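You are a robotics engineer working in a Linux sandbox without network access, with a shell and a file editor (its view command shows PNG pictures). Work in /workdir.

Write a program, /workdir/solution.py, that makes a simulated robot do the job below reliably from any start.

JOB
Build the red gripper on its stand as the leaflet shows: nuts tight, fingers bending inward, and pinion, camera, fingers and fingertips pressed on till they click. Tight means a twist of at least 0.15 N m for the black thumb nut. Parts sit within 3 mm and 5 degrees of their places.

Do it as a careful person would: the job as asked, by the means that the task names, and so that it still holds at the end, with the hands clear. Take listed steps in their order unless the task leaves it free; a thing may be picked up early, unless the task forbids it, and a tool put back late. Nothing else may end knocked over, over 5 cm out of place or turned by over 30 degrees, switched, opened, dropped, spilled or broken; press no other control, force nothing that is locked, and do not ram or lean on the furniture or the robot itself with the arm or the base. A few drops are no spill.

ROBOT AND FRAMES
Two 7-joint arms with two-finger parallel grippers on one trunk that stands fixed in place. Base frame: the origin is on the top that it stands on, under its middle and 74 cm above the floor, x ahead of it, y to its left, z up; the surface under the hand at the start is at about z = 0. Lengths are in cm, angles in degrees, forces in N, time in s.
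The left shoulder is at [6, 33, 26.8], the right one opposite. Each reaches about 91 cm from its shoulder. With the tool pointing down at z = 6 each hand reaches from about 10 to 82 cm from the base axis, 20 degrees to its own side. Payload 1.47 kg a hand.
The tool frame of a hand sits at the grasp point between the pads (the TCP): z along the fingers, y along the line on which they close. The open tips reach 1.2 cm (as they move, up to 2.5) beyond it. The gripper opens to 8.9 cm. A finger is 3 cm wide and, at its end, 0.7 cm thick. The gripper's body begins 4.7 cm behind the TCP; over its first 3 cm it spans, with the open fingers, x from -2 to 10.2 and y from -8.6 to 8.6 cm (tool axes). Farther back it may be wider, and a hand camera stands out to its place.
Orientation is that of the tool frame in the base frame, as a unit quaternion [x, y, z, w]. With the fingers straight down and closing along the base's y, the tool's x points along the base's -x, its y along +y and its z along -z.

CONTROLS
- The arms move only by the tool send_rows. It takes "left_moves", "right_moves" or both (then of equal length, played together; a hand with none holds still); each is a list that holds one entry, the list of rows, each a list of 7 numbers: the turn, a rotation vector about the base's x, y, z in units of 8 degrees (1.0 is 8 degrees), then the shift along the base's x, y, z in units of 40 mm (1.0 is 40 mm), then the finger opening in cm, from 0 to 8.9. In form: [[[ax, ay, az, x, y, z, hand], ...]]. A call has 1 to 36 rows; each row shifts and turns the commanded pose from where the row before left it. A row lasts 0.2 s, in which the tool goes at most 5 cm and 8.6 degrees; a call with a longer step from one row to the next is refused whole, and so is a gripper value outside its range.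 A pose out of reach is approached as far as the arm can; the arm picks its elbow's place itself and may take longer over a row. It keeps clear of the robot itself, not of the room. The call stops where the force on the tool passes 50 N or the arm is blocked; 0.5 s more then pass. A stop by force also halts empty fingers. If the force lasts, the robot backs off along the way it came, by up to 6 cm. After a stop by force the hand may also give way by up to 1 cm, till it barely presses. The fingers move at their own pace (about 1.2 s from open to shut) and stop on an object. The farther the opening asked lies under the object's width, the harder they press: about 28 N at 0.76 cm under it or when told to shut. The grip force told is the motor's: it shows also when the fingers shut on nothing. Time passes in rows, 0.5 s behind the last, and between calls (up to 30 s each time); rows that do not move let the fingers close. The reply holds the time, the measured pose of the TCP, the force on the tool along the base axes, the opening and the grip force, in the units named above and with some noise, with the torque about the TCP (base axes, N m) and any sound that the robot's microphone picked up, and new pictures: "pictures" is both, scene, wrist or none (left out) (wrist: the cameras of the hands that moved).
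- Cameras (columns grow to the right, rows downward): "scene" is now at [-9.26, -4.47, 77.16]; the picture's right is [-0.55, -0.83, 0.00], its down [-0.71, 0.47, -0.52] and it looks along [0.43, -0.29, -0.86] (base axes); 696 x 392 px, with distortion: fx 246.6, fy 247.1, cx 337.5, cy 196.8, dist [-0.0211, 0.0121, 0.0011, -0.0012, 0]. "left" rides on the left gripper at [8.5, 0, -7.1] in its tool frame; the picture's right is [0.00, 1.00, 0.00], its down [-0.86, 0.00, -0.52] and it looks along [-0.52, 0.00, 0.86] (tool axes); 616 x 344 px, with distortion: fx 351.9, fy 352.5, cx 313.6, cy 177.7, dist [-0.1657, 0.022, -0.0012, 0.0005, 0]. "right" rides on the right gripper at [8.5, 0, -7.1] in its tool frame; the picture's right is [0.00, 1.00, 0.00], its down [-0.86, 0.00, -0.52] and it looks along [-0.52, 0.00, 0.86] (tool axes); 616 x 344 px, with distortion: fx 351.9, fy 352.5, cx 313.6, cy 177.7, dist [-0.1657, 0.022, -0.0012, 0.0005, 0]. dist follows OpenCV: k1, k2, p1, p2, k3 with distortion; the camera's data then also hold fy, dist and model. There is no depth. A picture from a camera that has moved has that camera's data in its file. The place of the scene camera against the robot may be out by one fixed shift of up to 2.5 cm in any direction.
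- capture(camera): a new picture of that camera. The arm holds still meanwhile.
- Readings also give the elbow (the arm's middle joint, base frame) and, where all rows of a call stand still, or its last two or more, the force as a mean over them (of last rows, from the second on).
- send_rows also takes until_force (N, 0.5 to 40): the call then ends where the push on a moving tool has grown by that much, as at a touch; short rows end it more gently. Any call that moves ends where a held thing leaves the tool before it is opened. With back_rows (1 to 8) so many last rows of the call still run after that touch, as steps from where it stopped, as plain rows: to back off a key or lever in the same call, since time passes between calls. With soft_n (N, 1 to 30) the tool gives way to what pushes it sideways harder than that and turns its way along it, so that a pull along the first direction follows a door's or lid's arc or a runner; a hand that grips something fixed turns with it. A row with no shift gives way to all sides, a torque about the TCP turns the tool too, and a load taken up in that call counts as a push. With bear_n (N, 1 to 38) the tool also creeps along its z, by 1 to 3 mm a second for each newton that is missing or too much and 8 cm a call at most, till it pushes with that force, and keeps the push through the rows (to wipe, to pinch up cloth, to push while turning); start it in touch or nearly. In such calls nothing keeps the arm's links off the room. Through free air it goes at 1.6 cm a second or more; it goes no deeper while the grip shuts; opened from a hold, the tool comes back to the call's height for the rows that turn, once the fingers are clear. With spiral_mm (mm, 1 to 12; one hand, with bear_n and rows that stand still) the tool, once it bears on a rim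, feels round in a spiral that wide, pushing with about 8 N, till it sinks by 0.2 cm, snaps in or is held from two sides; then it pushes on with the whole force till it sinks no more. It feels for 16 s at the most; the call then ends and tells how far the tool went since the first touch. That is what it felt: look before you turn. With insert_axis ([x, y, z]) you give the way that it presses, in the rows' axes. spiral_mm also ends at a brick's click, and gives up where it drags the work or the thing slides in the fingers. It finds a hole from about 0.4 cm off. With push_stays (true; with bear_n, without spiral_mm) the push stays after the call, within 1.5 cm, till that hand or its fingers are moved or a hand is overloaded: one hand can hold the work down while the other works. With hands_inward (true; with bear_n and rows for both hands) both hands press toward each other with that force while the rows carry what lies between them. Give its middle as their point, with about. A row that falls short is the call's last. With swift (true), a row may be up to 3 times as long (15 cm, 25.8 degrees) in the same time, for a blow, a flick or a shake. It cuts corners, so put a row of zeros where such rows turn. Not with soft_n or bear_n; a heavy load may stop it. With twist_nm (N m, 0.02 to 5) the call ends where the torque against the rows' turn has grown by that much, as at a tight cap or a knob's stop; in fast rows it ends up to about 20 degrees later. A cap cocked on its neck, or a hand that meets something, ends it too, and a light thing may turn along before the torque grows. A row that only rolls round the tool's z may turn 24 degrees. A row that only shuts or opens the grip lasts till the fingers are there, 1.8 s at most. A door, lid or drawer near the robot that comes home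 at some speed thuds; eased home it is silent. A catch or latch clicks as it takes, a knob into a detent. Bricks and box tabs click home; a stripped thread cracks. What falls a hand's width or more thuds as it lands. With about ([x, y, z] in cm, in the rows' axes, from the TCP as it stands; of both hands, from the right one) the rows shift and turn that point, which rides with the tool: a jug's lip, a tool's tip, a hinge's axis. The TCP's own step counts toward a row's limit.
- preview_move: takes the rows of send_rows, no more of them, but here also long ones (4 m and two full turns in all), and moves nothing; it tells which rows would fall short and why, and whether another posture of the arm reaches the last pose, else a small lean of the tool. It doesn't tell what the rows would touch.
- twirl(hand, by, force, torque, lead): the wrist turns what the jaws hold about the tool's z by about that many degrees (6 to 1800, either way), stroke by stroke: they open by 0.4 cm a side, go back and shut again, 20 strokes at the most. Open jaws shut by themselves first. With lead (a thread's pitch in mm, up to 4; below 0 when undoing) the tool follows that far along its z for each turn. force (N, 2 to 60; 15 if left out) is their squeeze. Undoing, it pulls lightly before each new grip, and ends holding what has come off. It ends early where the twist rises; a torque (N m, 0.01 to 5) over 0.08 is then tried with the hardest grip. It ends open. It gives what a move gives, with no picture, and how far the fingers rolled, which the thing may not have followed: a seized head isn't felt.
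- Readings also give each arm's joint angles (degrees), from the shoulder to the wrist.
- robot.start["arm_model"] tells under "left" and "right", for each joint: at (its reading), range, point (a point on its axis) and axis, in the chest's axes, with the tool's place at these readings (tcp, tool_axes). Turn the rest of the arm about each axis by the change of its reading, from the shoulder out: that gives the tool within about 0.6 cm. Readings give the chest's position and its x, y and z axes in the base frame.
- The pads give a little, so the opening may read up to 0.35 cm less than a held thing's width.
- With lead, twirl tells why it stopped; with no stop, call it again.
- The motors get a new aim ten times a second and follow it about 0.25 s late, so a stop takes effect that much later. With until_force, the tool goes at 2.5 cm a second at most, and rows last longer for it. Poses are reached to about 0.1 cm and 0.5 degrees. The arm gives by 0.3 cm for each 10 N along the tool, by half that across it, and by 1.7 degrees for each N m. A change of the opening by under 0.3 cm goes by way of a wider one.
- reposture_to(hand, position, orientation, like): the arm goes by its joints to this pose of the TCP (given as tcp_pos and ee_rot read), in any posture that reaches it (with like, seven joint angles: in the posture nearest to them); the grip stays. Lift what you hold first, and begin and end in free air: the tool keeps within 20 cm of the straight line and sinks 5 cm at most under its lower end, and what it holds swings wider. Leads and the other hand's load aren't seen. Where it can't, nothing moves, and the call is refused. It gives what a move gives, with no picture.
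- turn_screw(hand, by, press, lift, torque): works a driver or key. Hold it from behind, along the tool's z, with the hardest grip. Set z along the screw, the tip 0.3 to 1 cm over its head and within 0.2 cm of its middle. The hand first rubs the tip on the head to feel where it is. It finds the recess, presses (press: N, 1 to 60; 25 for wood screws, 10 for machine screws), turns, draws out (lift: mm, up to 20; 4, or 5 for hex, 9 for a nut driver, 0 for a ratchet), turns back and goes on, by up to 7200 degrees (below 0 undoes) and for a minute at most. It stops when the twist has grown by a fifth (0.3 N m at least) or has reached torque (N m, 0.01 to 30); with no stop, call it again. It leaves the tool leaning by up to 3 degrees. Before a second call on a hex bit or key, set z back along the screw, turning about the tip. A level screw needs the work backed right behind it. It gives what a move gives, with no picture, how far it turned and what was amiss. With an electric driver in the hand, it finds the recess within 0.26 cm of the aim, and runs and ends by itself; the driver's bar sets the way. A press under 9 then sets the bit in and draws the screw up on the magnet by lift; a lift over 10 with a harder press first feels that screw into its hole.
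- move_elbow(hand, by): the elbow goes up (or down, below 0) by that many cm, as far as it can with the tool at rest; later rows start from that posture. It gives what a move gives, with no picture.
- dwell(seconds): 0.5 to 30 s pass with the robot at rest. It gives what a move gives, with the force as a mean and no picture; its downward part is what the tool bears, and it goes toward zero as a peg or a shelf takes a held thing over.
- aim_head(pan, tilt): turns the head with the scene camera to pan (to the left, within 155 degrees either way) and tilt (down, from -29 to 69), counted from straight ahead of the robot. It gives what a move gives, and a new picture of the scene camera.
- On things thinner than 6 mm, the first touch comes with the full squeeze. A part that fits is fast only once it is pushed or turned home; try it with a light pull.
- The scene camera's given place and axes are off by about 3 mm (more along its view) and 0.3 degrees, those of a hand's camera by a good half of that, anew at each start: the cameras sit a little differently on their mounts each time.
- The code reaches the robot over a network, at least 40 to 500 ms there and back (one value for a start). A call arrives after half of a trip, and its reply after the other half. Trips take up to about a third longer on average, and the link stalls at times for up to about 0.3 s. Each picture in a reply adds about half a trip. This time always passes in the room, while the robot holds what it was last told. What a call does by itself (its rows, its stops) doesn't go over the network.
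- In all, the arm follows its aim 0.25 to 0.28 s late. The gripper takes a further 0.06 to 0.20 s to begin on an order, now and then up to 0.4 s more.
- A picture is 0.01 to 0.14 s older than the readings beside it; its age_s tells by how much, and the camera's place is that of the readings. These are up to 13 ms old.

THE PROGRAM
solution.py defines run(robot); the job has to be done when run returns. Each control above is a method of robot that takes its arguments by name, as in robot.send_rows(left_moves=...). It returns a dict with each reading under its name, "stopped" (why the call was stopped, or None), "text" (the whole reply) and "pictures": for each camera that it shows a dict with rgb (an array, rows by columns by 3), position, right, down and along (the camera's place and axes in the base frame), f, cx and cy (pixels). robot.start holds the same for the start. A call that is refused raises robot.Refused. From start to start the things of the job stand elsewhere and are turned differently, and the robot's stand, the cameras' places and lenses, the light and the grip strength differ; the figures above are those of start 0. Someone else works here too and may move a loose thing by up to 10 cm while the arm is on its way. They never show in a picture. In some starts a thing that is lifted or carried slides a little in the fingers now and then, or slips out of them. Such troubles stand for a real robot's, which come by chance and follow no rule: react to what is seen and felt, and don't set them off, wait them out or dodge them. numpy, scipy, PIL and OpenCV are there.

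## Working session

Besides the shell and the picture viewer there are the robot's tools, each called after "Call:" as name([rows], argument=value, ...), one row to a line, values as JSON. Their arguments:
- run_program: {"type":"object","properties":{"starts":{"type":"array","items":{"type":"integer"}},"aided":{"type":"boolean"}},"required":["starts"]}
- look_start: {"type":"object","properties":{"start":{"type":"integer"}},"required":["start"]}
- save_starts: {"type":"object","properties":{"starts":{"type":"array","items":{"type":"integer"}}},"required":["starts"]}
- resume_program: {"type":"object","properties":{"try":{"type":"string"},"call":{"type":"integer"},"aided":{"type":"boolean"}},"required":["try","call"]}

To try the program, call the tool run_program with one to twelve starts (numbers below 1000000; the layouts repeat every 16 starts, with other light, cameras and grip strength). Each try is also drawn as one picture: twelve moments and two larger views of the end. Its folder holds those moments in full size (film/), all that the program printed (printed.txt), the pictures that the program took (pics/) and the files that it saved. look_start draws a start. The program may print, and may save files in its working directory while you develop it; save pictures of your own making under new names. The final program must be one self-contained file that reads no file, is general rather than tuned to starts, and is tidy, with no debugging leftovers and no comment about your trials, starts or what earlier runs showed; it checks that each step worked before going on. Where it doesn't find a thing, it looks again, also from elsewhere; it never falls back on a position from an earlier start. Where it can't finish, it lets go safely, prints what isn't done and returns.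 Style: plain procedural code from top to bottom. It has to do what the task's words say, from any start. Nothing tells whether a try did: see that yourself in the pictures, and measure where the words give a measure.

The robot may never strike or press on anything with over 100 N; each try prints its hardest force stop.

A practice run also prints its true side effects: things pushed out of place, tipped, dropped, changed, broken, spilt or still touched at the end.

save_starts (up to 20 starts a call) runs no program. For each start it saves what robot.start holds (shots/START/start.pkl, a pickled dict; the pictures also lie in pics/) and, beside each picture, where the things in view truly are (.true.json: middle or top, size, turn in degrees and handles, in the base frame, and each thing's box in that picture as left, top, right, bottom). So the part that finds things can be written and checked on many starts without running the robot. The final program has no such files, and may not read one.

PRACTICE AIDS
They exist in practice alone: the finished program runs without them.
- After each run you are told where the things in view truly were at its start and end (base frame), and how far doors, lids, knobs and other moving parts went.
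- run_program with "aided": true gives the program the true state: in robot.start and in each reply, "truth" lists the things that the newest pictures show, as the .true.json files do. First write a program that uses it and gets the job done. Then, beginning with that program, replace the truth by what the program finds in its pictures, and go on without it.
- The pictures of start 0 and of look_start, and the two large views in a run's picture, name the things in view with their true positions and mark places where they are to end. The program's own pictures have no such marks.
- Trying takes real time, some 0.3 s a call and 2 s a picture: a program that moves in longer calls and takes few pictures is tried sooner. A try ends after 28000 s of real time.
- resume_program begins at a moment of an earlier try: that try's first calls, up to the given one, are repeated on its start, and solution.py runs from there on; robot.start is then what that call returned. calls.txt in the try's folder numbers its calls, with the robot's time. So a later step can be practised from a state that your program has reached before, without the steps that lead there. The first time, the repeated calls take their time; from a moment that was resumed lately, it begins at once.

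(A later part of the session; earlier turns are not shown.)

```bash
cd /workdir && cat src/10_geom.py src/20_models.py src/40_kin.py
```

```text
from itertools import product
from types import SimpleNamespace

import cv2
import numpy as np
from scipy.sparse.csgraph import dijkstra
from scipy.spatial import ConvexHull
from scipy.spatial.transform import Rotation


# ---------------------------------------------------------------- frames (4 x 4 matrices; cm and degrees)

def frame(x=0.0, y=0.0, z=0.0, yaw=0.0):
    c, s = np.cos(np.radians(yaw)), np.sin(np.radians(yaw))
    return np.array([[c, -s, 0, x], [s, c, 0, y], [0, 0, 1, z], [0, 0, 0, 1.0]])


def nudge(shift=(0, 0, 0), turn=(0, 0, 0)):
    pose = np.eye(4)
    pose[:3, :3] = cv2.Rodrigues(np.radians(np.array(turn, float)))[0]
    pose[:3, 3] = shift
    return pose


def inverse(pose):
    back = np.eye(4)
    back[:3, :3] = pose[:3, :3].T
    back[:3, 3] = -pose[:3, 3] @ pose[:3, :3]
    return back


def carry(pose, points):
    return np.asarray(points, float) @ pose[:3, :3].T + pose[:3, 3]


def turn_between(start, end):
    return Rotation.from_matrix(end[:3, :3] @ start[:3, :3].T).as_rotvec(degrees=True)


def yaw_of(pose):
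    return np.degrees(np.arctan2(pose[1, 0], pose[0, 0]))


def wrap(angle, period=360.0):
    return (angle + period / 2) % period - period / 2


def norm(vector):
    return np.linalg.norm(vector, axis=-1)


# ---------------------------------------------------------------- shapes made of convex solids

def rectangle(x0, x1, y0, y1):
    return np.array([[x0, y0], [x1, y0], [x1, y1], [x0, y1]], float)


def circle(radius, x=0.0, y=0.0, corners=28):
    angle = np.arange(corners) * 2 * np.pi / corners
    return np.c_[x + radius * np.cos(angle), y + radius * np.sin(angle)]


def loop(outline, z):
    return np.c_[outline, np.full(len(outline), z)]


def prism(outline, z0, z1, top=None):
    return np.array([loop(outline, z0), loop(outline if top is None else top, z1)])


def box(x0, x1, y0, y1, z0, z1):
    return prism(rectangle(x0, x1, y0, y1), z0, z1)


def faces(solid):
    planes = ConvexHull(solid.reshape(-1, 3)).equations
    return planes[np.unique(planes.round(4) + 0.0, axis=0, return_index=True)[1]]


def depth_in(planes, points):
    """How far each point lies outside the nearest solid (below 0: inside)."""
    return np.min([(points @ p[:, :3].T + p[:, 3]).max(-1) for p in planes], axis=0)


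def shape(solids, marks=(), spacing=0.15):
    """Solids, with sample points along their creases, along drawn marks and down their round sides."""
    planes = [faces(solid) for solid in solids]
    lines = []
    for low, high in solids:
        for ring in (low, high):
            lines += [(a, b, 0, None) for a, b in zip(ring, np.roll(ring, -1, 0))]
        sides = np.cross(np.roll(low, -1, 0) - low, high - low)
        for k in range(len(low)):
            lines.append((low[k], high[k], 0, None) if len(low) < 12 else (low[k], high[k], 2, sides[[k - 1, k]]))
    for ring in marks:
        lines += [(a, b, 1, None) for a, b in zip(ring, np.roll(ring, -1, 0))]
    points, ways, sorts, flanks, lengths = [], [], [], [], []
    for a, b, sort, flank in lines:
        count = max(1, int(round(norm(b - a) / spacing)))
        for k in range(count):
            points.append(a + (b - a) * (k + 0.5) / count)
            ways.append((b - a) / norm(b - a))
            sorts.append(sort)
            flanks.append(np.zeros((2, 3)) if flank is None else flank)
            lengths.append(norm(b - a) / count / spacing)
    points, ways, sorts, flanks, lengths = map(np.array, (points, ways, sorts, flanks, lengths))
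    across = np.cross(ways, [0.31, 0.43, 0.85])
    across /= norm(across)[:, None]
    angle = np.arange(16)[:, None, None] * np.pi / 8
    probes = points + 0.02 * (np.cos(angle) * across + np.sin(angle) * np.cross(ways, across))
    buried = (depth_in(planes, probes) < 0).sum(0)
    keep = np.where(sorts == 0, (buried != 8) & (buried < 15), buried < 12)
    return dict(solids=solids, planes=planes, points=points[keep], ways=ways[keep], round=sorts[keep] == 2,
                flanks=flanks[keep], weights=np.minimum(lengths[keep], 1.0),
                corners=np.vstack([solid.reshape(-1, 3) for solid in solids]))


def hidden(planes, points, eye, margin=-0.012):
    """Which points a solid hides from the eye."""
    blocked = np.zeros(len(points), bool)
    for p in planes:
        near = points @ p[:, :3].T + p[:, 3] - margin
        far = p[:, :3] @ eye + p[:, 3] - margin
        share = near / np.where(np.abs(near - far) < 1e-9, 1e-9, near - far)
        enter = np.where(near > 0, np.where(far > 0, 2.0, share), 0.0).max(1)
        leave = np.where((near <= 0) & (far > 0), share, 1.0).min(1)
        blocked |= enter < leave
    return blocked


def seen_edges(model, eye):
    sight = eye - model["points"]
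    facing = np.einsum("nkj,nj->nk", model["flanks"], sight) > 0
    index = np.flatnonzero(~model["round"] | (facing[:, 0] != facing[:, 1]))
    return index[~hidden(model["planes"], model["points"][index], eye)]


# ---------------------------------------------------------------- the kit, measured in cm

STUDS = [(-6.2, 3.1), (6.2, 3.1), (-6.2, -3.1), (6.2, -3.1)]
HOUSING_TOP, DECK_BOTTOM, DECK_FLOOR, COVER_BOTTOM, COVER_TOP, STUD_TOP = 3.77, 5.97, 6.57, 7.57, 8.37, 9.55


def eared_plate(z0, z1):
    ear = np.array([[4.6, -2.5], [5.7, -3.9], [6.6, -3.9], [7, -3.5], [7, 3.5], [6.6, 3.9], [5.7, 3.9], [4.6, 2.5]])
    return [box(-4.65, 4.65, -2.5, 2.5, z0, z1), prism(ear, z0, z1), prism(-ear, z0, z1)]


def ring(radius, z):
    return loop(circle(radius, corners=12), z)


def tube(radius, height, bore):
    return shape([prism(circle(radius), 0, height)], [loop(circle(bore, corners=12), z) for z in (0, height)])


STAND = shape(
    [box(-8.45, 8.45, -5.47, 5.47, 0, 0.72), prism(circle(3.13), 0.72, 1.37)] + eared_plate(2.0, HOUSING_TOP)
    + [prism(circle(0.24, x, y, 12), HOUSING_TOP, STUD_TOP) for x, y in STUDS]
    + [prism(circle(0.39, x, y, 12), 0.72, 1.04) for x in (-7.7, 7.7) for y in (-4.7, 4.7)],
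    [loop(rectangle(-3.07, 1.07, -1.17, 1.17), HOUSING_TOP), loop(rectangle(2.93, 4.27, -1.77, 1.77), HOUSING_TOP)],
    0.25)
LEAFLET = shape([prism(rectangle(-21.3, 21.3, 0, 19), 0, 27, rectangle(-21.3, 21.3, 14.5, 14.8))], spacing=1.0)
SHAPES = {
    "driver": shape([box(-0.58, 0.58, -1.68, 1.68, 0, 3.16)],
                    [loop(rectangle(-0.58, 0.58, -1.68, 1.68), z) for z in (0.47, 2.23)]),
    "servo": shape([box(-1.98, 1.98, -1.08, 1.08, 0, 3.36), prism(circle(0.3, 1, 0, 12), 3.36, 5.0)],
                   [loop(rectangle(-1.98, 1.98, -1.08, 1.08), z) for z in (0.66, 2.56)]),
    "sleeve": tube(0.69, 2.19, 0.33),
    "deck": shape(eared_plate(0, 0.6) + [prism(circle(0.73, x, y, 20), 0.6, 1.58) for x, y in STUDS]
                  + [prism(side * rectangle(-5.2, 5.2, 2.17, 2.5), 0.6, 1.56) for side in (1, -1)],
                  [loop(circle(0.3, x, y, 12), z) for x, y in STUDS for z in (0, 1.58)]
                  + [loop(circle(0.49, corners=16), z) for z in (0, 0.6)], 0.25),
    "pinion": tube(0.96, 0.86, 0.32),
    "slider": shape([box(-1.0, 0.9, -2.1, 0.8, 0, 0.86), box(0.85, 5.5, -2.1, -0.96, 0, 0.86),
                     box(-0.59, 0.59, -0.59, 0.59, 0.86, 3.02)]),
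    "cover": shape(eared_plate(0, 0.79) + [prism(circle(0.39, corners=16), 0.79, 1.43)],
                   [loop(circle(0.31, x, y, 12), z) for x, y in STUDS for z in (0, 0.79)]
                   + [loop(side * rectangle(2.35, 4.65, -0.7, 0.7), z) for side in (1, -1) for z in (0, 0.79)], 0.25),
    "nut": shape([prism(circle(0.56), 0, 0.81), prism(circle(1.0), 0.81, 1.96)],
                 [loop(circle(0.33, corners=12), z) for z in (0, 1.96)]),
    "camera": shape([prism(circle(1.07), 0, 1.32), prism(circle(1.07), 1.32, 1.53, circle(0.93))],
                    [loop(circle(0.57, corners=20), 1.53), loop(circle(0.38, corners=12), 1.53)]),
    "finger": shape([box(-1.08, 1.08, -1.08, 1.08, 0, 1.77),
                     prism(rectangle(-1.08, 0.96, -1.08, 1.08), 1.77, 4.37, rectangle(0.54, 1.67, -0.85, 0.85)),
                     box(0.72, 1.5, -0.68, 0.68, 4.37, 5.7)]),
    "fingertip": shape([box(-0.74, 0.74, -1.03, 1.03, 0, 1.98)]),
    "brass nut": shape([prism(circle(0.55), 0, 0.7), prism(circle(0.97), 0.7, 1.7)], [ring(0.3, 1.7)]),
    "stand": STAND,
}
SHAPES["driver"]["weights"][SHAPES["driver"]["points"][:, 2] > 2.4] *= 0.3
# What shows of a built part where the next one goes onto it, if that is but a little of it.
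GUIDES = {"servo": shape([prism(circle(0.31, 1, 0, 20), 4.0, 4.9, circle(0.22, 1, 0, 20))], spacing=0.05)}
COUNTS = {"driver": 1, "servo": 1, "sleeve": 4, "deck": 1, "pinion": 1, "slider": 2, "cover": 1, "nut": 4, "camera": 1,
          "finger": 2, "fingertip": 2}
ROUND = ("sleeve", "pinion", "nut", "camera", "brass nut")
TWO_WAY = ("driver", "deck", "cover", "fingertip")
REVERSIBLE = ("sleeve", "pinion")
CLICKING = ("pinion", "camera", "finger", "fingertip")
TINTS = {"driver": ("green", "grey"), "servo": ("purple", "dark"), "sleeve": ("grey",), "deck": ("grey",),
         "pinion": ("yellow",), "slider": ("yellow",), "cover": ("red",), "nut": ("dark",), "camera": ("grey",),
         "finger": ("red",), "fingertip": ("dark",), "brass nut": ("yellow",)}
# Two rings on a part's top, and the bounds of how much brighter the first is than the second.
CONTRASTS = {"nut": [(ring(0.62, 1.96), ring(0.08, 1.96), 0.12, 9), (ring(0.55, 1.96), ring(0.8, 1.96), -0.25, 0.25)],
             "camera": [(ring(0.47, 1.53), ring(0.85, 1.53), 0.55, 9), (ring(0.98, 1.45), ring(0.85, 1.53), -9, 0.08)],
             "sleeve": [(ring(0.5, 2.19), ring(0.08, 2.19), 0.2, 9), (ring(0.5, 2.19), ring(0.95, 2.19), -0.25, 0.9)],
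             "fingertip": [(ring(0.5, 1.98), ring(0.08, 1.98), -0.1, 0.1)]}
# ---------------------------------------------------------------- the robot's body and the room for it

SHOULDERS = {"left": np.array([6.0, 33.0]), "right": np.array([6.0, -33.0])}
OTHER = {"left": "right", "right": "left"}
DOWN = np.diag([-1.0, 1.0, -1.0, 1.0])
MOUNT = nudge((8.5, 0, -7.1), (0, -31.07, 0)) @ frame(yaw=90)
WIDE = 8.9
# Ways to hold the arm, with their costs: elbow up; elbow to a side; wrist turned over, which reaches near the shoulder.
STYLES = [((0, 5, 0, 120, 0, 55, 180), 0), ((30, -15, -45, 160, -40, 35, 205), 4), ((20, -5, -35, 160, 150, -25, 0), 6),
          ((-30, -15, 45, 160, 40, 35, 155), 7), ((-20, -5, 35, 160, -150, -25, 0), 9)]


def tip_reach(opening):
    """How far the fingertips stand out beyond the TCP; the fingers swing on 5.5 cm links."""
    return np.sqrt(5.5 ** 2 - (opening / 2 - 0.9) ** 2) - 2.98


def finger_solids(opening):
    y, tip = opening / 2, tip_reach(opening)
    return [faces(prism(side * outline, z0, z1)) for side in (1, -1) for outline, z0, z1 in (
        (rectangle(-1.6, 1.6, y, y + 0.7), tip - 4.1, tip), (rectangle(-0.9, 0.9, y, y + 1.25), tip - 4.1, tip - 0.9),
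        (rectangle(-1.6, 1.6, y, y + 2.5), -7, tip - 3.7))]


def hand_balls(opening):
    """The hand as balls (x, y, z, radius) in the tool frame."""
    y, tip = opening / 2, tip_reach(opening)
    elbow = np.array([np.interp(opening, [0, 2, 5, WIDE], [4.4, 5.3, 6.5, 7.8]),
                      np.interp(opening, [0, 2, 5, WIDE], [-4.1, -4.4, -5.0, -6.7])])
    half = [(x, y + 0.32, tip - up, 0.32) for x in (-1.25, -0.62, 0, 0.62, 1.25) for up in (0.32, 0.9, 1.6, 2.4, 3.2)]
    half += [(x, y + 0.6, tip - up, 0.6) for x in (-0.35, 0.35) for up in (1.5, 2.3, 3.1)]
    half += [(x, y + 1.0, tip - 4.4, 0.85) for x in (-0.75, 0.75)]
    half += [(0, *(elbow + share * ([y + 1.1, tip - 4.4] - elbow)), 0.95) for share in (0, 0.3, 0.6)]
    half += [(x, side, -6.0, 1.45) for x in (-0.9, 0.6, 2.2) for side in (0, 2, 4)]
    half += [(0.2, 1.8, z, 3.8) for z in (-8.5, -11.5, -14.5)]
    half = np.array(half)
    boom = [(9.4, 0, -8.3, 2.2), (7, 0, -10, 1.2), (5, 0, -11.2, 1.2), (-4.2, 0, -9, 2), (-4.2, 0, -11, 2)]
    return np.vstack([half, half * [1, -1, 1, 1], boom])


def trunk_solids():
    solids = [prism(circle(4.95, corners=16), 0, 5.7), prism(circle(2.8, corners=12), 5.7, 10),
              box(-8, 7.45, -2.75, 2.75, 9.5, 10.9), prism(circle(3.45, -8, 0, 12), 7, 10.9),
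              prism(circle(1.8, -0.3, 0, 12), 10, 45, circle(1.9, -8.9, 0, 12)),
              prism(circle(2, -8.9, 0, 8), 45, 70, circle(4, -13, 0, 8)), box(-22, 0, -10, 10, 68, 95)]
    for x, y in SHOULDERS.values():
        solids += [prism(circle(6.5, x, y, 16), 0, 1.2), prism(circle(4.9, x, y, 16), 0, 30),
                   box(x - 10, x, y - 3, y + 3, 0, 7)]
    return solids


def obstacle(solid, pose=np.eye(4)):
    corners = carry(pose, solid.reshape(-1, 3))
    return dict(planes=faces(corners), low=corners.min(0), high=corners.max(0))


def forward(w, hand, angles):
    """For rows of joint angles: the tool's poses, and a point on each joint's axis with that axis."""
    model = w.arm_model[hand]
    turns = np.radians(np.atleast_2d(angles) - model["at"])
    turned, shift = np.tile(np.eye(3), (len(turns), 1, 1)), np.tile(w.chest, (len(turns), 1))
    points, axes = [], []
    for point, axis, turn in zip(np.array(model["point"]), np.array(model["axis"]), turns.T):
        cross = np.cross(np.eye(3), axis / norm(axis))
        points.append(turned @ point + shift)
        axes.append(turned @ axis)
        turned = turned @ (np.eye(3) + np.sin(turn)[:, None, None] * cross
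                           + (1 - np.cos(turn))[:, None, None] * (cross @ cross))
        shift = points[-1] - turned @ point
    poses = np.tile(np.eye(4), (len(turns), 1, 1))
    poses[:, :3, :3] = turned @ np.array(model["tool_axes"]).T
    poses[:, :3, 3] = turned @ model["tcp"] + shift
    return poses, np.stack(points, 1), np.stack(axes, 1)


def postures(w, hand, poses, style=STYLES[0][0], seed=None):
    """Joint angles for these tool poses, and how far each set keeps off the limits (below 0: out of reach)."""
    poses = np.array(poses).reshape(-1, 4, 4)
    side = 1 if hand == "right" else -1
    if seed is None:
        out = poses[:, :2, 3] - 20 * poses[:, :2, 2] - SHOULDERS[hand]
        bearing = np.degrees(np.arctan2(out[:, 1], out[:, 0]))
        yaw = np.degrees(np.arctan2(-poses[:, 0, 1], poses[:, 1, 1]))
        angles = np.tile(np.array(style, float), (len(poses), 1))
        angles[:, 0] += side * bearing
        angles[:, 6] += side * (bearing - yaw)
    else:
        angles = np.array(seed, float) + np.zeros((len(poses), 7))
    error = np.ones((len(poses), 6))
    for _ in range(30):
        live = np.flatnonzero(norm(error) > 0.02)
        if not len(live):
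            break
        now, points, axes = forward(w, hand, angles[live])
        turn = Rotation.from_matrix(poses[live, :3, :3] @ now[:, :3, :3].transpose(0, 2, 1)).as_rotvec()
        error[live] = np.c_[poses[live, :3, 3] - now[:, :3, 3], 20 * turn]
        slopes = np.concatenate([np.cross(axes, now[:, None, :3, 3] - points), 20 * axes], 2)
        slopes[:, 2] = 0
        step = np.degrees(slopes @ np.linalg.solve(slopes.transpose(0, 2, 1) @ slopes + np.eye(6), error[live, :, None]))
        angles[live] += step[..., 0] / np.maximum(1, np.abs(step).max(1) / 25)
    if seed is None:
        angles[:, [0, 6]] = wrap(angles[:, [0, 6]])
    limits = np.array(w.arm_model[hand]["range"], float)
    limits[1, 0], limits[3, 0] = -80, 20
    spare = np.minimum(angles - limits[:, 0], limits[:, 1] - angles).min(1)
    return angles, np.where(norm(error) < 0.1, spare, -99.0)


def arm_balls(w, hand, angles):
    poses, points, axes = forward(w, hand, angles)
    shoulder, elbow, wrist, flange = points[:, 1], points[:, 3], points[:, 5], points[:, 6]
    crook = wrist - axes[:, 4] * ((wrist - elbow) * axes[:, 4]).sum(1, keepdims=True)
    balls = [(shoulder + share * (elbow - shoulder), 9.0) for share in (0.4, 0.7, 1)]
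    balls += [(crook + share * (wrist - crook), 7.5) for share in (0, 0.25, 0.5, 0.75, 1)]
    balls += [(flange - back * poses[:, :3, 2], 5.0) for back in (3, 7, 11)]
    return poses, np.stack([np.c_[centre, np.full(len(centre), radius)] for centre, radius in balls], 1)


def gaps(balls, obstacles, cap=4.0):
    """For each row of balls, the least distance to the obstacles."""
    flat = balls.reshape(-1, 4)
    least = np.full(len(flat), cap)
    low, high = flat[:, :3] - flat[:, 3:] - cap, flat[:, :3] + flat[:, 3:] + cap
    lowest, highest = low.min(0), high.max(0)
    for thing in obstacles:
        if (lowest < thing["high"]).all() and (highest > thing["low"]).all():
            near = np.flatnonzero(((low < thing["high"]) & (high > thing["low"])).all(1))
            outside = norm(np.maximum(0, np.maximum(thing["low"] - flat[near, :3], flat[near, :3] - thing["high"])))
            distance = np.maximum(depth_in([thing["planes"]], flat[near, :3]), np.where(outside > 0, outside, -9))
            least[near] = np.minimum(least[near], distance - flat[near, 3])
    return least.reshape(balls.shape[:-1]).min(-1)


def placed_balls(poses, balls):
    centres = np.einsum("nij,bj->nbi", poses[:, :3, :3], balls[:, :3]) + poses[:, None, :3, 3]
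    return np.concatenate([centres, np.broadcast_to(balls[:, 3:], centres.shape[:2] + (1,))], 2)


def resting(w, hand):
    """The angles at which this arm waits while the other works."""
    return w.rest.get(hand, w.read[hand + "_joint angles"])


def room_for_arm(w, hand, angles, obstacles):
    """The least distance from the arm's links to the obstacles and the other arm, and from the hand to its upper arm."""
    poses, balls = arm_balls(w, hand, angles)
    other = arm_balls(w, OTHER[hand], resting(w, OTHER[hand]))[1][0]
    between = norm(balls[:, :, None, :3] - other[:, :3]) - balls[:, :, None, 3] - other[:, 3]
    body, shoulder = placed_balls(poses, hand_balls(3)[hand_balls(3)[:, 3] > 1.9]), np.array([*SHOULDERS[hand], 26.8])
    upper, offsets = balls[:, 2:3, :3] - shoulder, body[..., :3] - shoulder
    along = np.clip((offsets * upper).sum(2) / (upper * upper).sum(2), 0, 1)
    folded = (norm(offsets - along[..., None] * upper) - body[..., 3]).min(1) - 7.8 - 2.5 * (np.atleast_2d(angles)[:, 2] > 15)
    return np.min([gaps(balls[:, 1:], obstacles), between.min((1, 2)), folded], axis=0)


def room_for_hand(w, hand, poses, balls, obstacles):
    """The least distance from these balls of the hand to the obstacles, the other arm, the columns and the bench."""
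    placed = placed_balls(np.array(poses).reshape(-1, 4, 4), balls)
    pose, links = arm_balls(w, OTHER[hand], resting(w, OTHER[hand]))
    least = gaps(placed, obstacles)
    above, keep_off = np.maximum(0, placed[..., 2] - 28), placed[..., 3] + np.where(placed[..., 3] > 0.7, 7.6, 6.3)
    for shoulder in SHOULDERS.values():
        least = np.minimum(least, (np.hypot(norm(placed[..., :2] - shoulder), above) - keep_off).min(1))
    big = placed[:, balls[:, 3] > 0.9]
    for ball in np.vstack([links[0], np.r_[carry(pose[0], [2, 0, -7]), 11.0]]):
        least = np.minimum(least, (norm(big[..., :3] - ball[:3]) - big[..., 3] - ball[3]).min(1))
    return np.minimum(least, (big[..., 2] - big[..., 3]).min(1))
```

```bash
cd /workdir && cat src/45_move.py src/47_travel.py src/50_bench.py
```

```text
# ---------------------------------------------------------------- moving and looking

def order(w, name, **arguments):
    reply = getattr(w.robot, name)(**arguments)
    w.read.update(reply)
    w.heard += "".join(line for line in reply["text"].splitlines() if line.startswith("heard"))
    return reply


def offset_of(w, hand):
    """How far the tool's place as its camera tells it lies from its reading."""
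    return np.median(w.offsets[hand], axis=0)


def tool(w, hand):
    pose = np.eye(4)
    pose[:3, :3] = Rotation.from_quat(w.read[hand + "_ee_rot"]).as_matrix()
    pose[:3, 3] = w.read[hand + "_tcp_pos"] + offset_of(w, hand)
    return pose


def joints(w, hand):
    return np.array(w.read[hand + "_joint angles"], float)


def opening_of(w, hand):
    return w.read[hand + "_gripper_width"]


def raised(pose, height):
    return frame(z=height) @ pose


def between(start, end, share):
    pose = nudge(turn=share * turn_between(start, end)) @ start
    pose[:3, 3] = start[:3, 3] + share * (end[:3, 3] - start[:3, 3])
    return pose


def play(w, hand, poses, **options):
    """Sends one row for each of these poses of the tool, and keeps track of the pose that the robot then aims at."""
    legs = list(zip([w.aim[hand], *poses], poses))
    rows = np.array([[*turn_between(a, b) / 8, *(b[:3, 3] - a[:3, 3]) / 4, w.grip[hand]] for a, b in legs])
    reply = order(w, "send_rows", **{hand + "_moves": [rows.tolist()]}, **options)
    w.aim[hand] = tool(w, hand) if reply["stopped"] or "bear_n" in options else poses[-1]
    if "row's line" in (reply["stopped"] or ""):
        passed = [between(a, b, share) for a, b in legs for share in np.linspace(0, 1, 12)]
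        w.aim[hand] = min(passed, key=lambda pose: norm(pose[:3, 3] - tool(w, hand)[:3, 3]))
    return reply


def eased(length, pace):
    """Shares of a way, for rows that go at most pace cm each and that ease in and out."""
    count = int(np.clip(np.ceil(length / pace * 1.6), 2, 30))
    return (1 - np.cos(np.linspace(0, np.pi, count + 1)[1:])) / 2


def glide(w, hand, goal, pace=2.0, **options):
    start = w.aim[hand]
    length = max(norm(goal[:3, 3] - start[:3, 3]), norm(turn_between(start, goal)) / 2.5)
    return play(w, hand, [between(start, goal, share) for share in eased(length, pace)], **options)


def set_grip(w, hand, opening):
    w.grip[hand] = float(np.clip(opening, 0, WIDE))
    return play(w, hand, [w.aim[hand]])


def jump(w, hand, pose, angles):
    """One move by the joints; False if the robot refuses it or stops short."""
    try:
        reply = order(w, "reposture_to", hand=hand, position=list(map(float, pose[:3, 3] - offset_of(w, hand))),
                      orientation=list(map(float, Rotation.from_matrix(pose[:3, :3]).as_quat())),
                      like=list(map(float, angles)))
    except w.robot.Refused:
        return False
    w.aim[hand] = tool(w, hand) if reply["stopped"] else pose
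    return not reply["stopped"]


def look(w, hand):
    view = make_view(order(w, "capture", camera=hand)["pictures"][hand], w.correction[hand])
    view.update(hand=hand, tool=view["told"] @ inverse(MOUNT),
                blockers=[(finger_solids(opening_of(w, hand)), inverse(MOUNT @ w.correction[hand]))])
    w.offsets[hand].append(view["tool"][:3, 3] - w.read[hand + "_tcp_pos"])
    return view


def overview(w, picture):
    """A picture of the head's camera, with the arms that stand in its way as balls."""
    arms = [[*arm_balls(w, hand, joints(w, hand))[1][0], [*carry(tool(w, hand), [2, 0, -7]), 11], [*SHOULDERS[hand], 27, 9]]
            for hand in OTHER]
    return dict(make_view(picture, np.eye(4)), arms=np.vstack(arms))
# ---------------------------------------------------------------- finding a way for the arm

def surroundings(w, skip=None):
    return w.fixed + w.clutter + [part for thing in w.things if thing is not skip for part in thing["obstacles"]]


def load_balls(w, hand):
    """The hand at its present opening, with what it holds."""
    balls = hand_balls(opening_of(w, hand))
    if w.held and w.held["hand"] == hand:
        inside = SHAPES[w.held["kind"]]["points"][::6]
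        balls = np.vstack([balls, np.c_[carry(w.held["in_hand"], inside), np.full(len(inside), 0.3)]])
    return balls


def room_at(w, hand, angles, balls, obstacles):
    poses = forward(w, hand, angles)[0]
    return np.minimum(room_for_arm(w, hand, angles, obstacles), room_for_hand(w, hand, poses, balls, obstacles))


def leg_is_free(w, hand, start, end, balls, obstacles):
    """Whether the joints can turn straight from one posture to the other; the ends may be tight, the middle not."""
    angles = np.linspace(start, end, 3 + int(np.abs(end - start).max() / 2.5))
    room = room_at(w, hand, angles, balls, obstacles)
    places = forward(w, hand, angles)[0][:, :3, 3]
    needed = np.minimum(room[0] + 0.1 * norm(places - places[0]), room[-1] + 0.1 * norm(places - places[-1]))
    return bool((room >= np.minimum(needed - 0.4, 2.0)).all()) and places[:, 2].min() > places[[0, -1], 2].min() - 4


def way_points(w, hand, start, end):
    """Postures with the tool upright: above the start and the end, and at other bearings, with either's wrist roll."""
    ends, places, rolls = forward(w, hand, [start, end])[0], [], []
    for pose in ends:
        out = pose[:2, 3] - 20 * pose[:2, 2] - SHOULDERS[hand]
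        places += [(*(SHOULDERS[hand] + out * min(max(norm(out), 27), radius) / norm(out)), max(height, pose[2, 3]))
                   for height, radius in ((16, 70), (23, 70), (32, 64), (22, 48), (23, 35), (36, 33), (28, 21), (58, 27))]
    for bearing, (height, radius) in product(range(-120, 121, 40), ((22, 46), (36, 33), (28, 21))):
        places.append((frame(*SHOULDERS[hand], height, bearing) @ frame(radius))[:3, 3])
    angles, spare = postures(w, hand, [frame(*place, 180) @ DOWN for place in places])
    angles = angles[(spare > -50) & (angles[:, 3] > 20) & (angles[:, 3] < 178)]
    rolls = [np.clip(wrap(given[6] + given[4] * (abs(given[4]) > 60)), -170, 170) for given in (start, end)]
    return np.array([[*posture[:6], roll] for posture in angles for roll in rolls])


def leg_name(start, end):
    return tuple(np.round(np.r_[start, end] / 4))


def find_way(w, hand, end, verdicts):
    """Postures to pass through on the way to the end posture, or None; verdicts holds what is known of single legs."""
    start, balls, obstacles = joints(w, hand), load_balls(w, hand), surroundings(w)

    def free(a, b):
        if leg_name(a, b) not in verdicts:
            verdicts[leg_name(a, b)] = leg_is_free(w, hand, a, b, balls, obstacles)
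        return verdicts[leg_name(a, b)]

    if free(start, end):
        return [end]
    nodes = way_points(w, hand, start, end)
    nodes = np.vstack([start, end, nodes[room_at(w, hand, nodes, balls, obstacles) > 1.5]])
    lengths = 40 + np.abs((nodes[:, None] - nodes) * [1, 1, 1, 1, 0.7, 0.7, 0.4]).max(2)
    for _ in range(200):
        before, way = dijkstra(lengths, indices=0, return_predecessors=True)[1], [1]
        if before[1] < 0:
            break
        while way[0]:
            way.insert(0, before[way[0]])
        blocked = next(((a, b) for a, b in zip(way, way[1:]) if not free(nodes[a], nodes[b])), None)
        if blocked is None:
            return list(nodes[way[1:]])
        lengths[blocked] = 0
    return None


def follow_leg(w, hand, start, end, pose, limit):
    """Turns the joints straight to the end posture, in pieces whose arcs stay within limit of their chords."""
    places = forward(w, hand, np.linspace(start, end, 9))[0][:, :3, 3]
    arc = norm(places - np.linspace(places[0], places[-1], 9)).max()
    if arc < limit and np.abs(end - start)[:6].max() < 100:
        if jump(w, hand, forward(w, hand, end)[0][0] if pose is None else pose, end):
            return True
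        if w.read["stopped"] or arc < 3 or limit < 5:
            return False
        limit = 4.5
    middle = (start + end) / 2
    return follow_leg(w, hand, start, middle, None, limit) and follow_leg(w, hand, middle, end, pose, limit)


def step_out(w, hand):
    """A short straight move to where the arm has more room; False if there is none."""
    shifts = [frame(yaw=yaw)[:3, :3] @ [out, 0, up] for yaw in range(0, 360, 45) for out, up in ((0, 4), (3, 3), (5, 0.5))]
    paths = np.array([[nudge(share * shift) @ w.aim[hand] for share in (0, 0.25, 0.5, 0.75, 1)] for shift in shifts])
    angles, spare = postures(w, hand, paths, seed=joints(w, hand))
    room = room_at(w, hand, angles, load_balls(w, hand), surroundings(w)).reshape(-1, 5)
    gain = np.where((spare.reshape(-1, 5)[:, 1:].min(1) > 1) & (room.min(1) > room[:, 0] - 0.2), room[:, -1] - room[:, 0], -9)
    return gain.max() > -0.2 and not glide(w, hand, paths[gain.argmax(), -1])["stopped"]


def travel(w, hand, pose, angles):
    """Takes the tool through free air to this pose, with the arm at these angles; tries other ways where one is refused."""
    verdicts, w.read["stopped"] = {}, None
    for attempt in range(6):
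        way = find_way(w, hand, angles, verdicts)
        if way is None or attempt == 3:
            log("  no way", hand, joints(w, hand), angles, attempt)
            cramped = room_at(w, hand, joints(w, hand)[None], load_balls(w, hand), surroundings(w))[0] < 1.8
            if not ((cramped or way) and attempt < 4 and step_out(w, hand)):
                break
            continue
        for start, end in zip([joints(w, hand)] + way, way):
            if not follow_leg(w, hand, start, end, pose if end is way[-1] else None, 8 if w.held else 14):
                verdicts[leg_name(start, end)] = verdicts[leg_name(joints(w, hand), end)] = False
                break
        else:
            return True
        if w.read["stopped"]:
            return False
    w.shunned.append((hand, angles))
    return False


def park(w, hand):
    """Takes the arm as far from the middle of the bench as the room allows."""
    side = 1 if hand == "left" else -1
    poses = np.array([frame(*SHOULDERS[hand], height, side * bearing) @ frame(radius, 0, 0, 180) @ DOWN
                      for bearing in range(-60, 101, 10) for height, radius in ((36, 31), (36, 46), (56, 27), (56, 38))])
    angles, spare = postures(w, hand, poses)
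    free = np.flatnonzero((spare > 3) & (room_at(w, hand, angles, hand_balls(WIDE), w.fixed) > 3.5))
    centres = np.concatenate([arm_balls(w, hand, angles)[1][:, 2:, :3], poses[:, None, :3, 3]], 1)
    merit = sum(norm(centres - probe).min(1) for probe in ([32, side * 15, 22], [12, 0, 45])) - 0.1 * poses[:, 2, 3]
    parked = any(travel(w, hand, poses[k], angles[k]) for k in sorted(free, key=lambda k: -merit[k])[:24:2])
    w.rest[hand] = joints(w, hand)
    return parked


def use_arm(w, hand):
    """Gets the other arm out of the way."""
    if w.busy != hand:
        park(w, OTHER[hand])
    w.busy = hand
# ---------------------------------------------------------------- the bench, the wall and the leaflets

def shades(rgb, blur):
    """Brightness and two colour differences, all as logarithms."""
    red, green, blue = np.moveaxis(np.log(cv2.GaussianBlur(rgb.astype(np.float32), (0, 0), blur) + 8), -1, 0)
    return np.dstack([(red + green + blue) / 3, blue - red, green - (red + blue) / 2])


def find_bench(w):
    """The bench's frame (y toward the wall) and its bounds, from the head's camera."""
    pictures = [w.robot.start["pictures"]["scene"]]
    pictures += [order(w, "aim_head", pan=pan, tilt=62)["pictures"]["scene"] for pan in (60, -60, 0)]
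    w.overviews = [overview(w, picture) for picture in pictures]
    grid = np.dstack([*np.mgrid[-70:131, -140:141], np.zeros((201, 281))])
    front = (norm(grid - [15, 0, 0]) < 25) & (grid[..., 0] > 3)
    spots = [project(view, grid) for view in w.overviews]
    seen = [in_picture(view, at) & (carry(inverse(view["pose"]), grid)[..., 2] > 20) for view, at in zip(w.overviews, spots)]
    maps = [sample(shades(view["rgb"], 1.2), at) for view, at in zip(w.overviews, spots)]
    near = np.vstack([shade[front & inside] for shade, inside in zip(maps, seen)])
    colour = np.median(near[near[:, 1] > np.percentile(near[:, 1], 55)], axis=0)
    w.bench_shade = {None: colour}
    votes = sum(inside * np.where((np.abs(shade - colour) < [0.55, 0.11, 0.05]).all(-1), 1, -0.6)
                for shade, inside in zip(maps, seen))
    top = cv2.morphologyEx(np.uint8(votes > 0), cv2.MORPH_OPEN, np.ones((3, 3), np.uint8))
    labels, stats = cv2.connectedComponentsWithStats(cv2.dilate(top, np.ones((5, 5), np.uint8)))[1:3]
    points = grid[(top > 0) & (stats[labels, cv2.CC_STAT_AREA] > 500)]
    points = points + np.random.default_rng(0).uniform(-0.5, 0.5, points.shape)
    yaws = np.arange(-170, -10, 0.5)
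    rows = [np.histogram(points @ frame(yaw=yaw)[:3, 1], np.arange(-200, 200))[0] for yaw in yaws]
    w.bench = frame(yaw=yaws[(np.diff(rows) ** 2).sum(1).argmax()])
    w.bounds = np.percentile(carry(inverse(w.bench), points)[:, :2], [0.15, 99.85], axis=0)
    w.fixed.append(obstacle(box(-300, 300, w.bounds[1, 1] - 2, 400, -10, 300), w.bench))


def on_bench(w, points, margin=0.0):
    local = carry(inverse(w.bench), points)[..., :2]
    return ((local > w.bounds[0] + margin) & (local < w.bounds[1] - margin)).all(-1)


def clear_sight(w, view, points):
    """Which of these points the view shows, not hidden by the fingers, the robot or the leaflets."""
    local = carry(inverse(view["pose"]), points)
    shown = in_picture(view, pixels(view, local), 12) & (local[:, 2] > 3) & (np.abs(local[:, :2]).max(1) < 1.3 * local[:, 2])
    for planes, pose in view["blockers"]:
        back = inverse(pose)
        shown[shown] = ~hidden(planes, carry(back, local[shown]), back[:3, 3], 0.5)
    shown[shown] = ~hidden([thing["planes"] for thing in w.fixed], points[shown], view["pose"][:3, 3], 0.5)
    return shown


def viewpoints(w, hand, height, turns):
    """Free poses from which the hand's camera looks steeply down, with the arm's angles."""
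    poses = np.array([frame(*SHOULDERS[hand], height, bearing) @ frame(radius, 0, 0, 180 + turn) @ DOWN @ nudge(turn=(0, 18, 0))
                      for bearing in range(-150, 151, 15) for radius in (26, 36, 46, 56, 66) for turn in turns])
    poses = poses[on_bench(w, poses[:, :3, 3], -12)]
    angles, spare = postures(w, hand, poses)
    poses, angles = poses[spare > 4], angles[spare > 4]
    obstacles = surroundings(w)
    free = np.minimum(gaps(arm_balls(w, hand, angles)[1][:, 1:], obstacles), gaps(placed_balls(poses, hand_balls(WIDE)), obstacles)) > 2.5
    return list(zip(poses[free], angles[free]))


def survey(w, height, cells, turns=(0, 80, -80), enough=12):
    """Looks down on these cells of the bench; yields each view."""
    for hand in OTHER:
        options = []
        blank = dict(make_view(w.robot.start["pictures"][hand], np.eye(4)), blockers=[(finger_solids(WIDE), inverse(MOUNT))])
        for pose, angles in viewpoints(w, hand, height, turns):
            eye = pose @ MOUNT
            steep = norm(cells[:, :2] - eye[:2, 3]) < 0.9 * eye[2, 3]
            steep[steep] = clear_sight(w, dict(blank, pose=eye), cells[steep])
            options.append((pose, angles, steep))
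        yield hand, options


def sweep(w, height, cells, turns=(0, 80, -80), enough=8):
    options = dict(survey(w, height, cells, turns))
    wanted, hand = np.ones(len(cells), bool), w.busy or "left"
    own = {hand: (norm(cells[:, :2] - SHOULDERS[hand]) < norm(cells[:, :2] - SHOULDERS[OTHER[hand]]) + 10) for hand in OTHER}
    for hand, share in ((hand, own[hand]), (OTHER[hand], True), (hand, True)):
        while options[hand]:
            gains = np.array([(steep & wanted & share).sum() for pose, angles, steep in options[hand]])
            effort = np.array([np.abs((angles - joints(w, hand)) * [1, 1, 1, 1, 1, 1, 0.5]).max() for pose, angles, steep in options[hand]])
            if gains.max() < enough:
                break
            pose, angles, steep = options[hand].pop((gains / (120 + effort) * (gains >= enough)).argmax())
            use_arm(w, hand)
            if travel(w, hand, pose, angles):
                wanted &= ~steep
                yield look(w, hand)


def bench_cells(w):
    cells = np.dstack([*np.mgrid[-70:100:3, -110:111:3], np.full((57, 74), 1.0)]).reshape(-1, 3)
    reach = np.min([norm(cells[:, :2] - shoulder) for shoulder in SHOULDERS.values()], axis=0)
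    return cells[on_bench(w, cells, 1) & (reach < 76) & (depth_in([thing["planes"] for thing in w.fixed], cells) > 1)]
```

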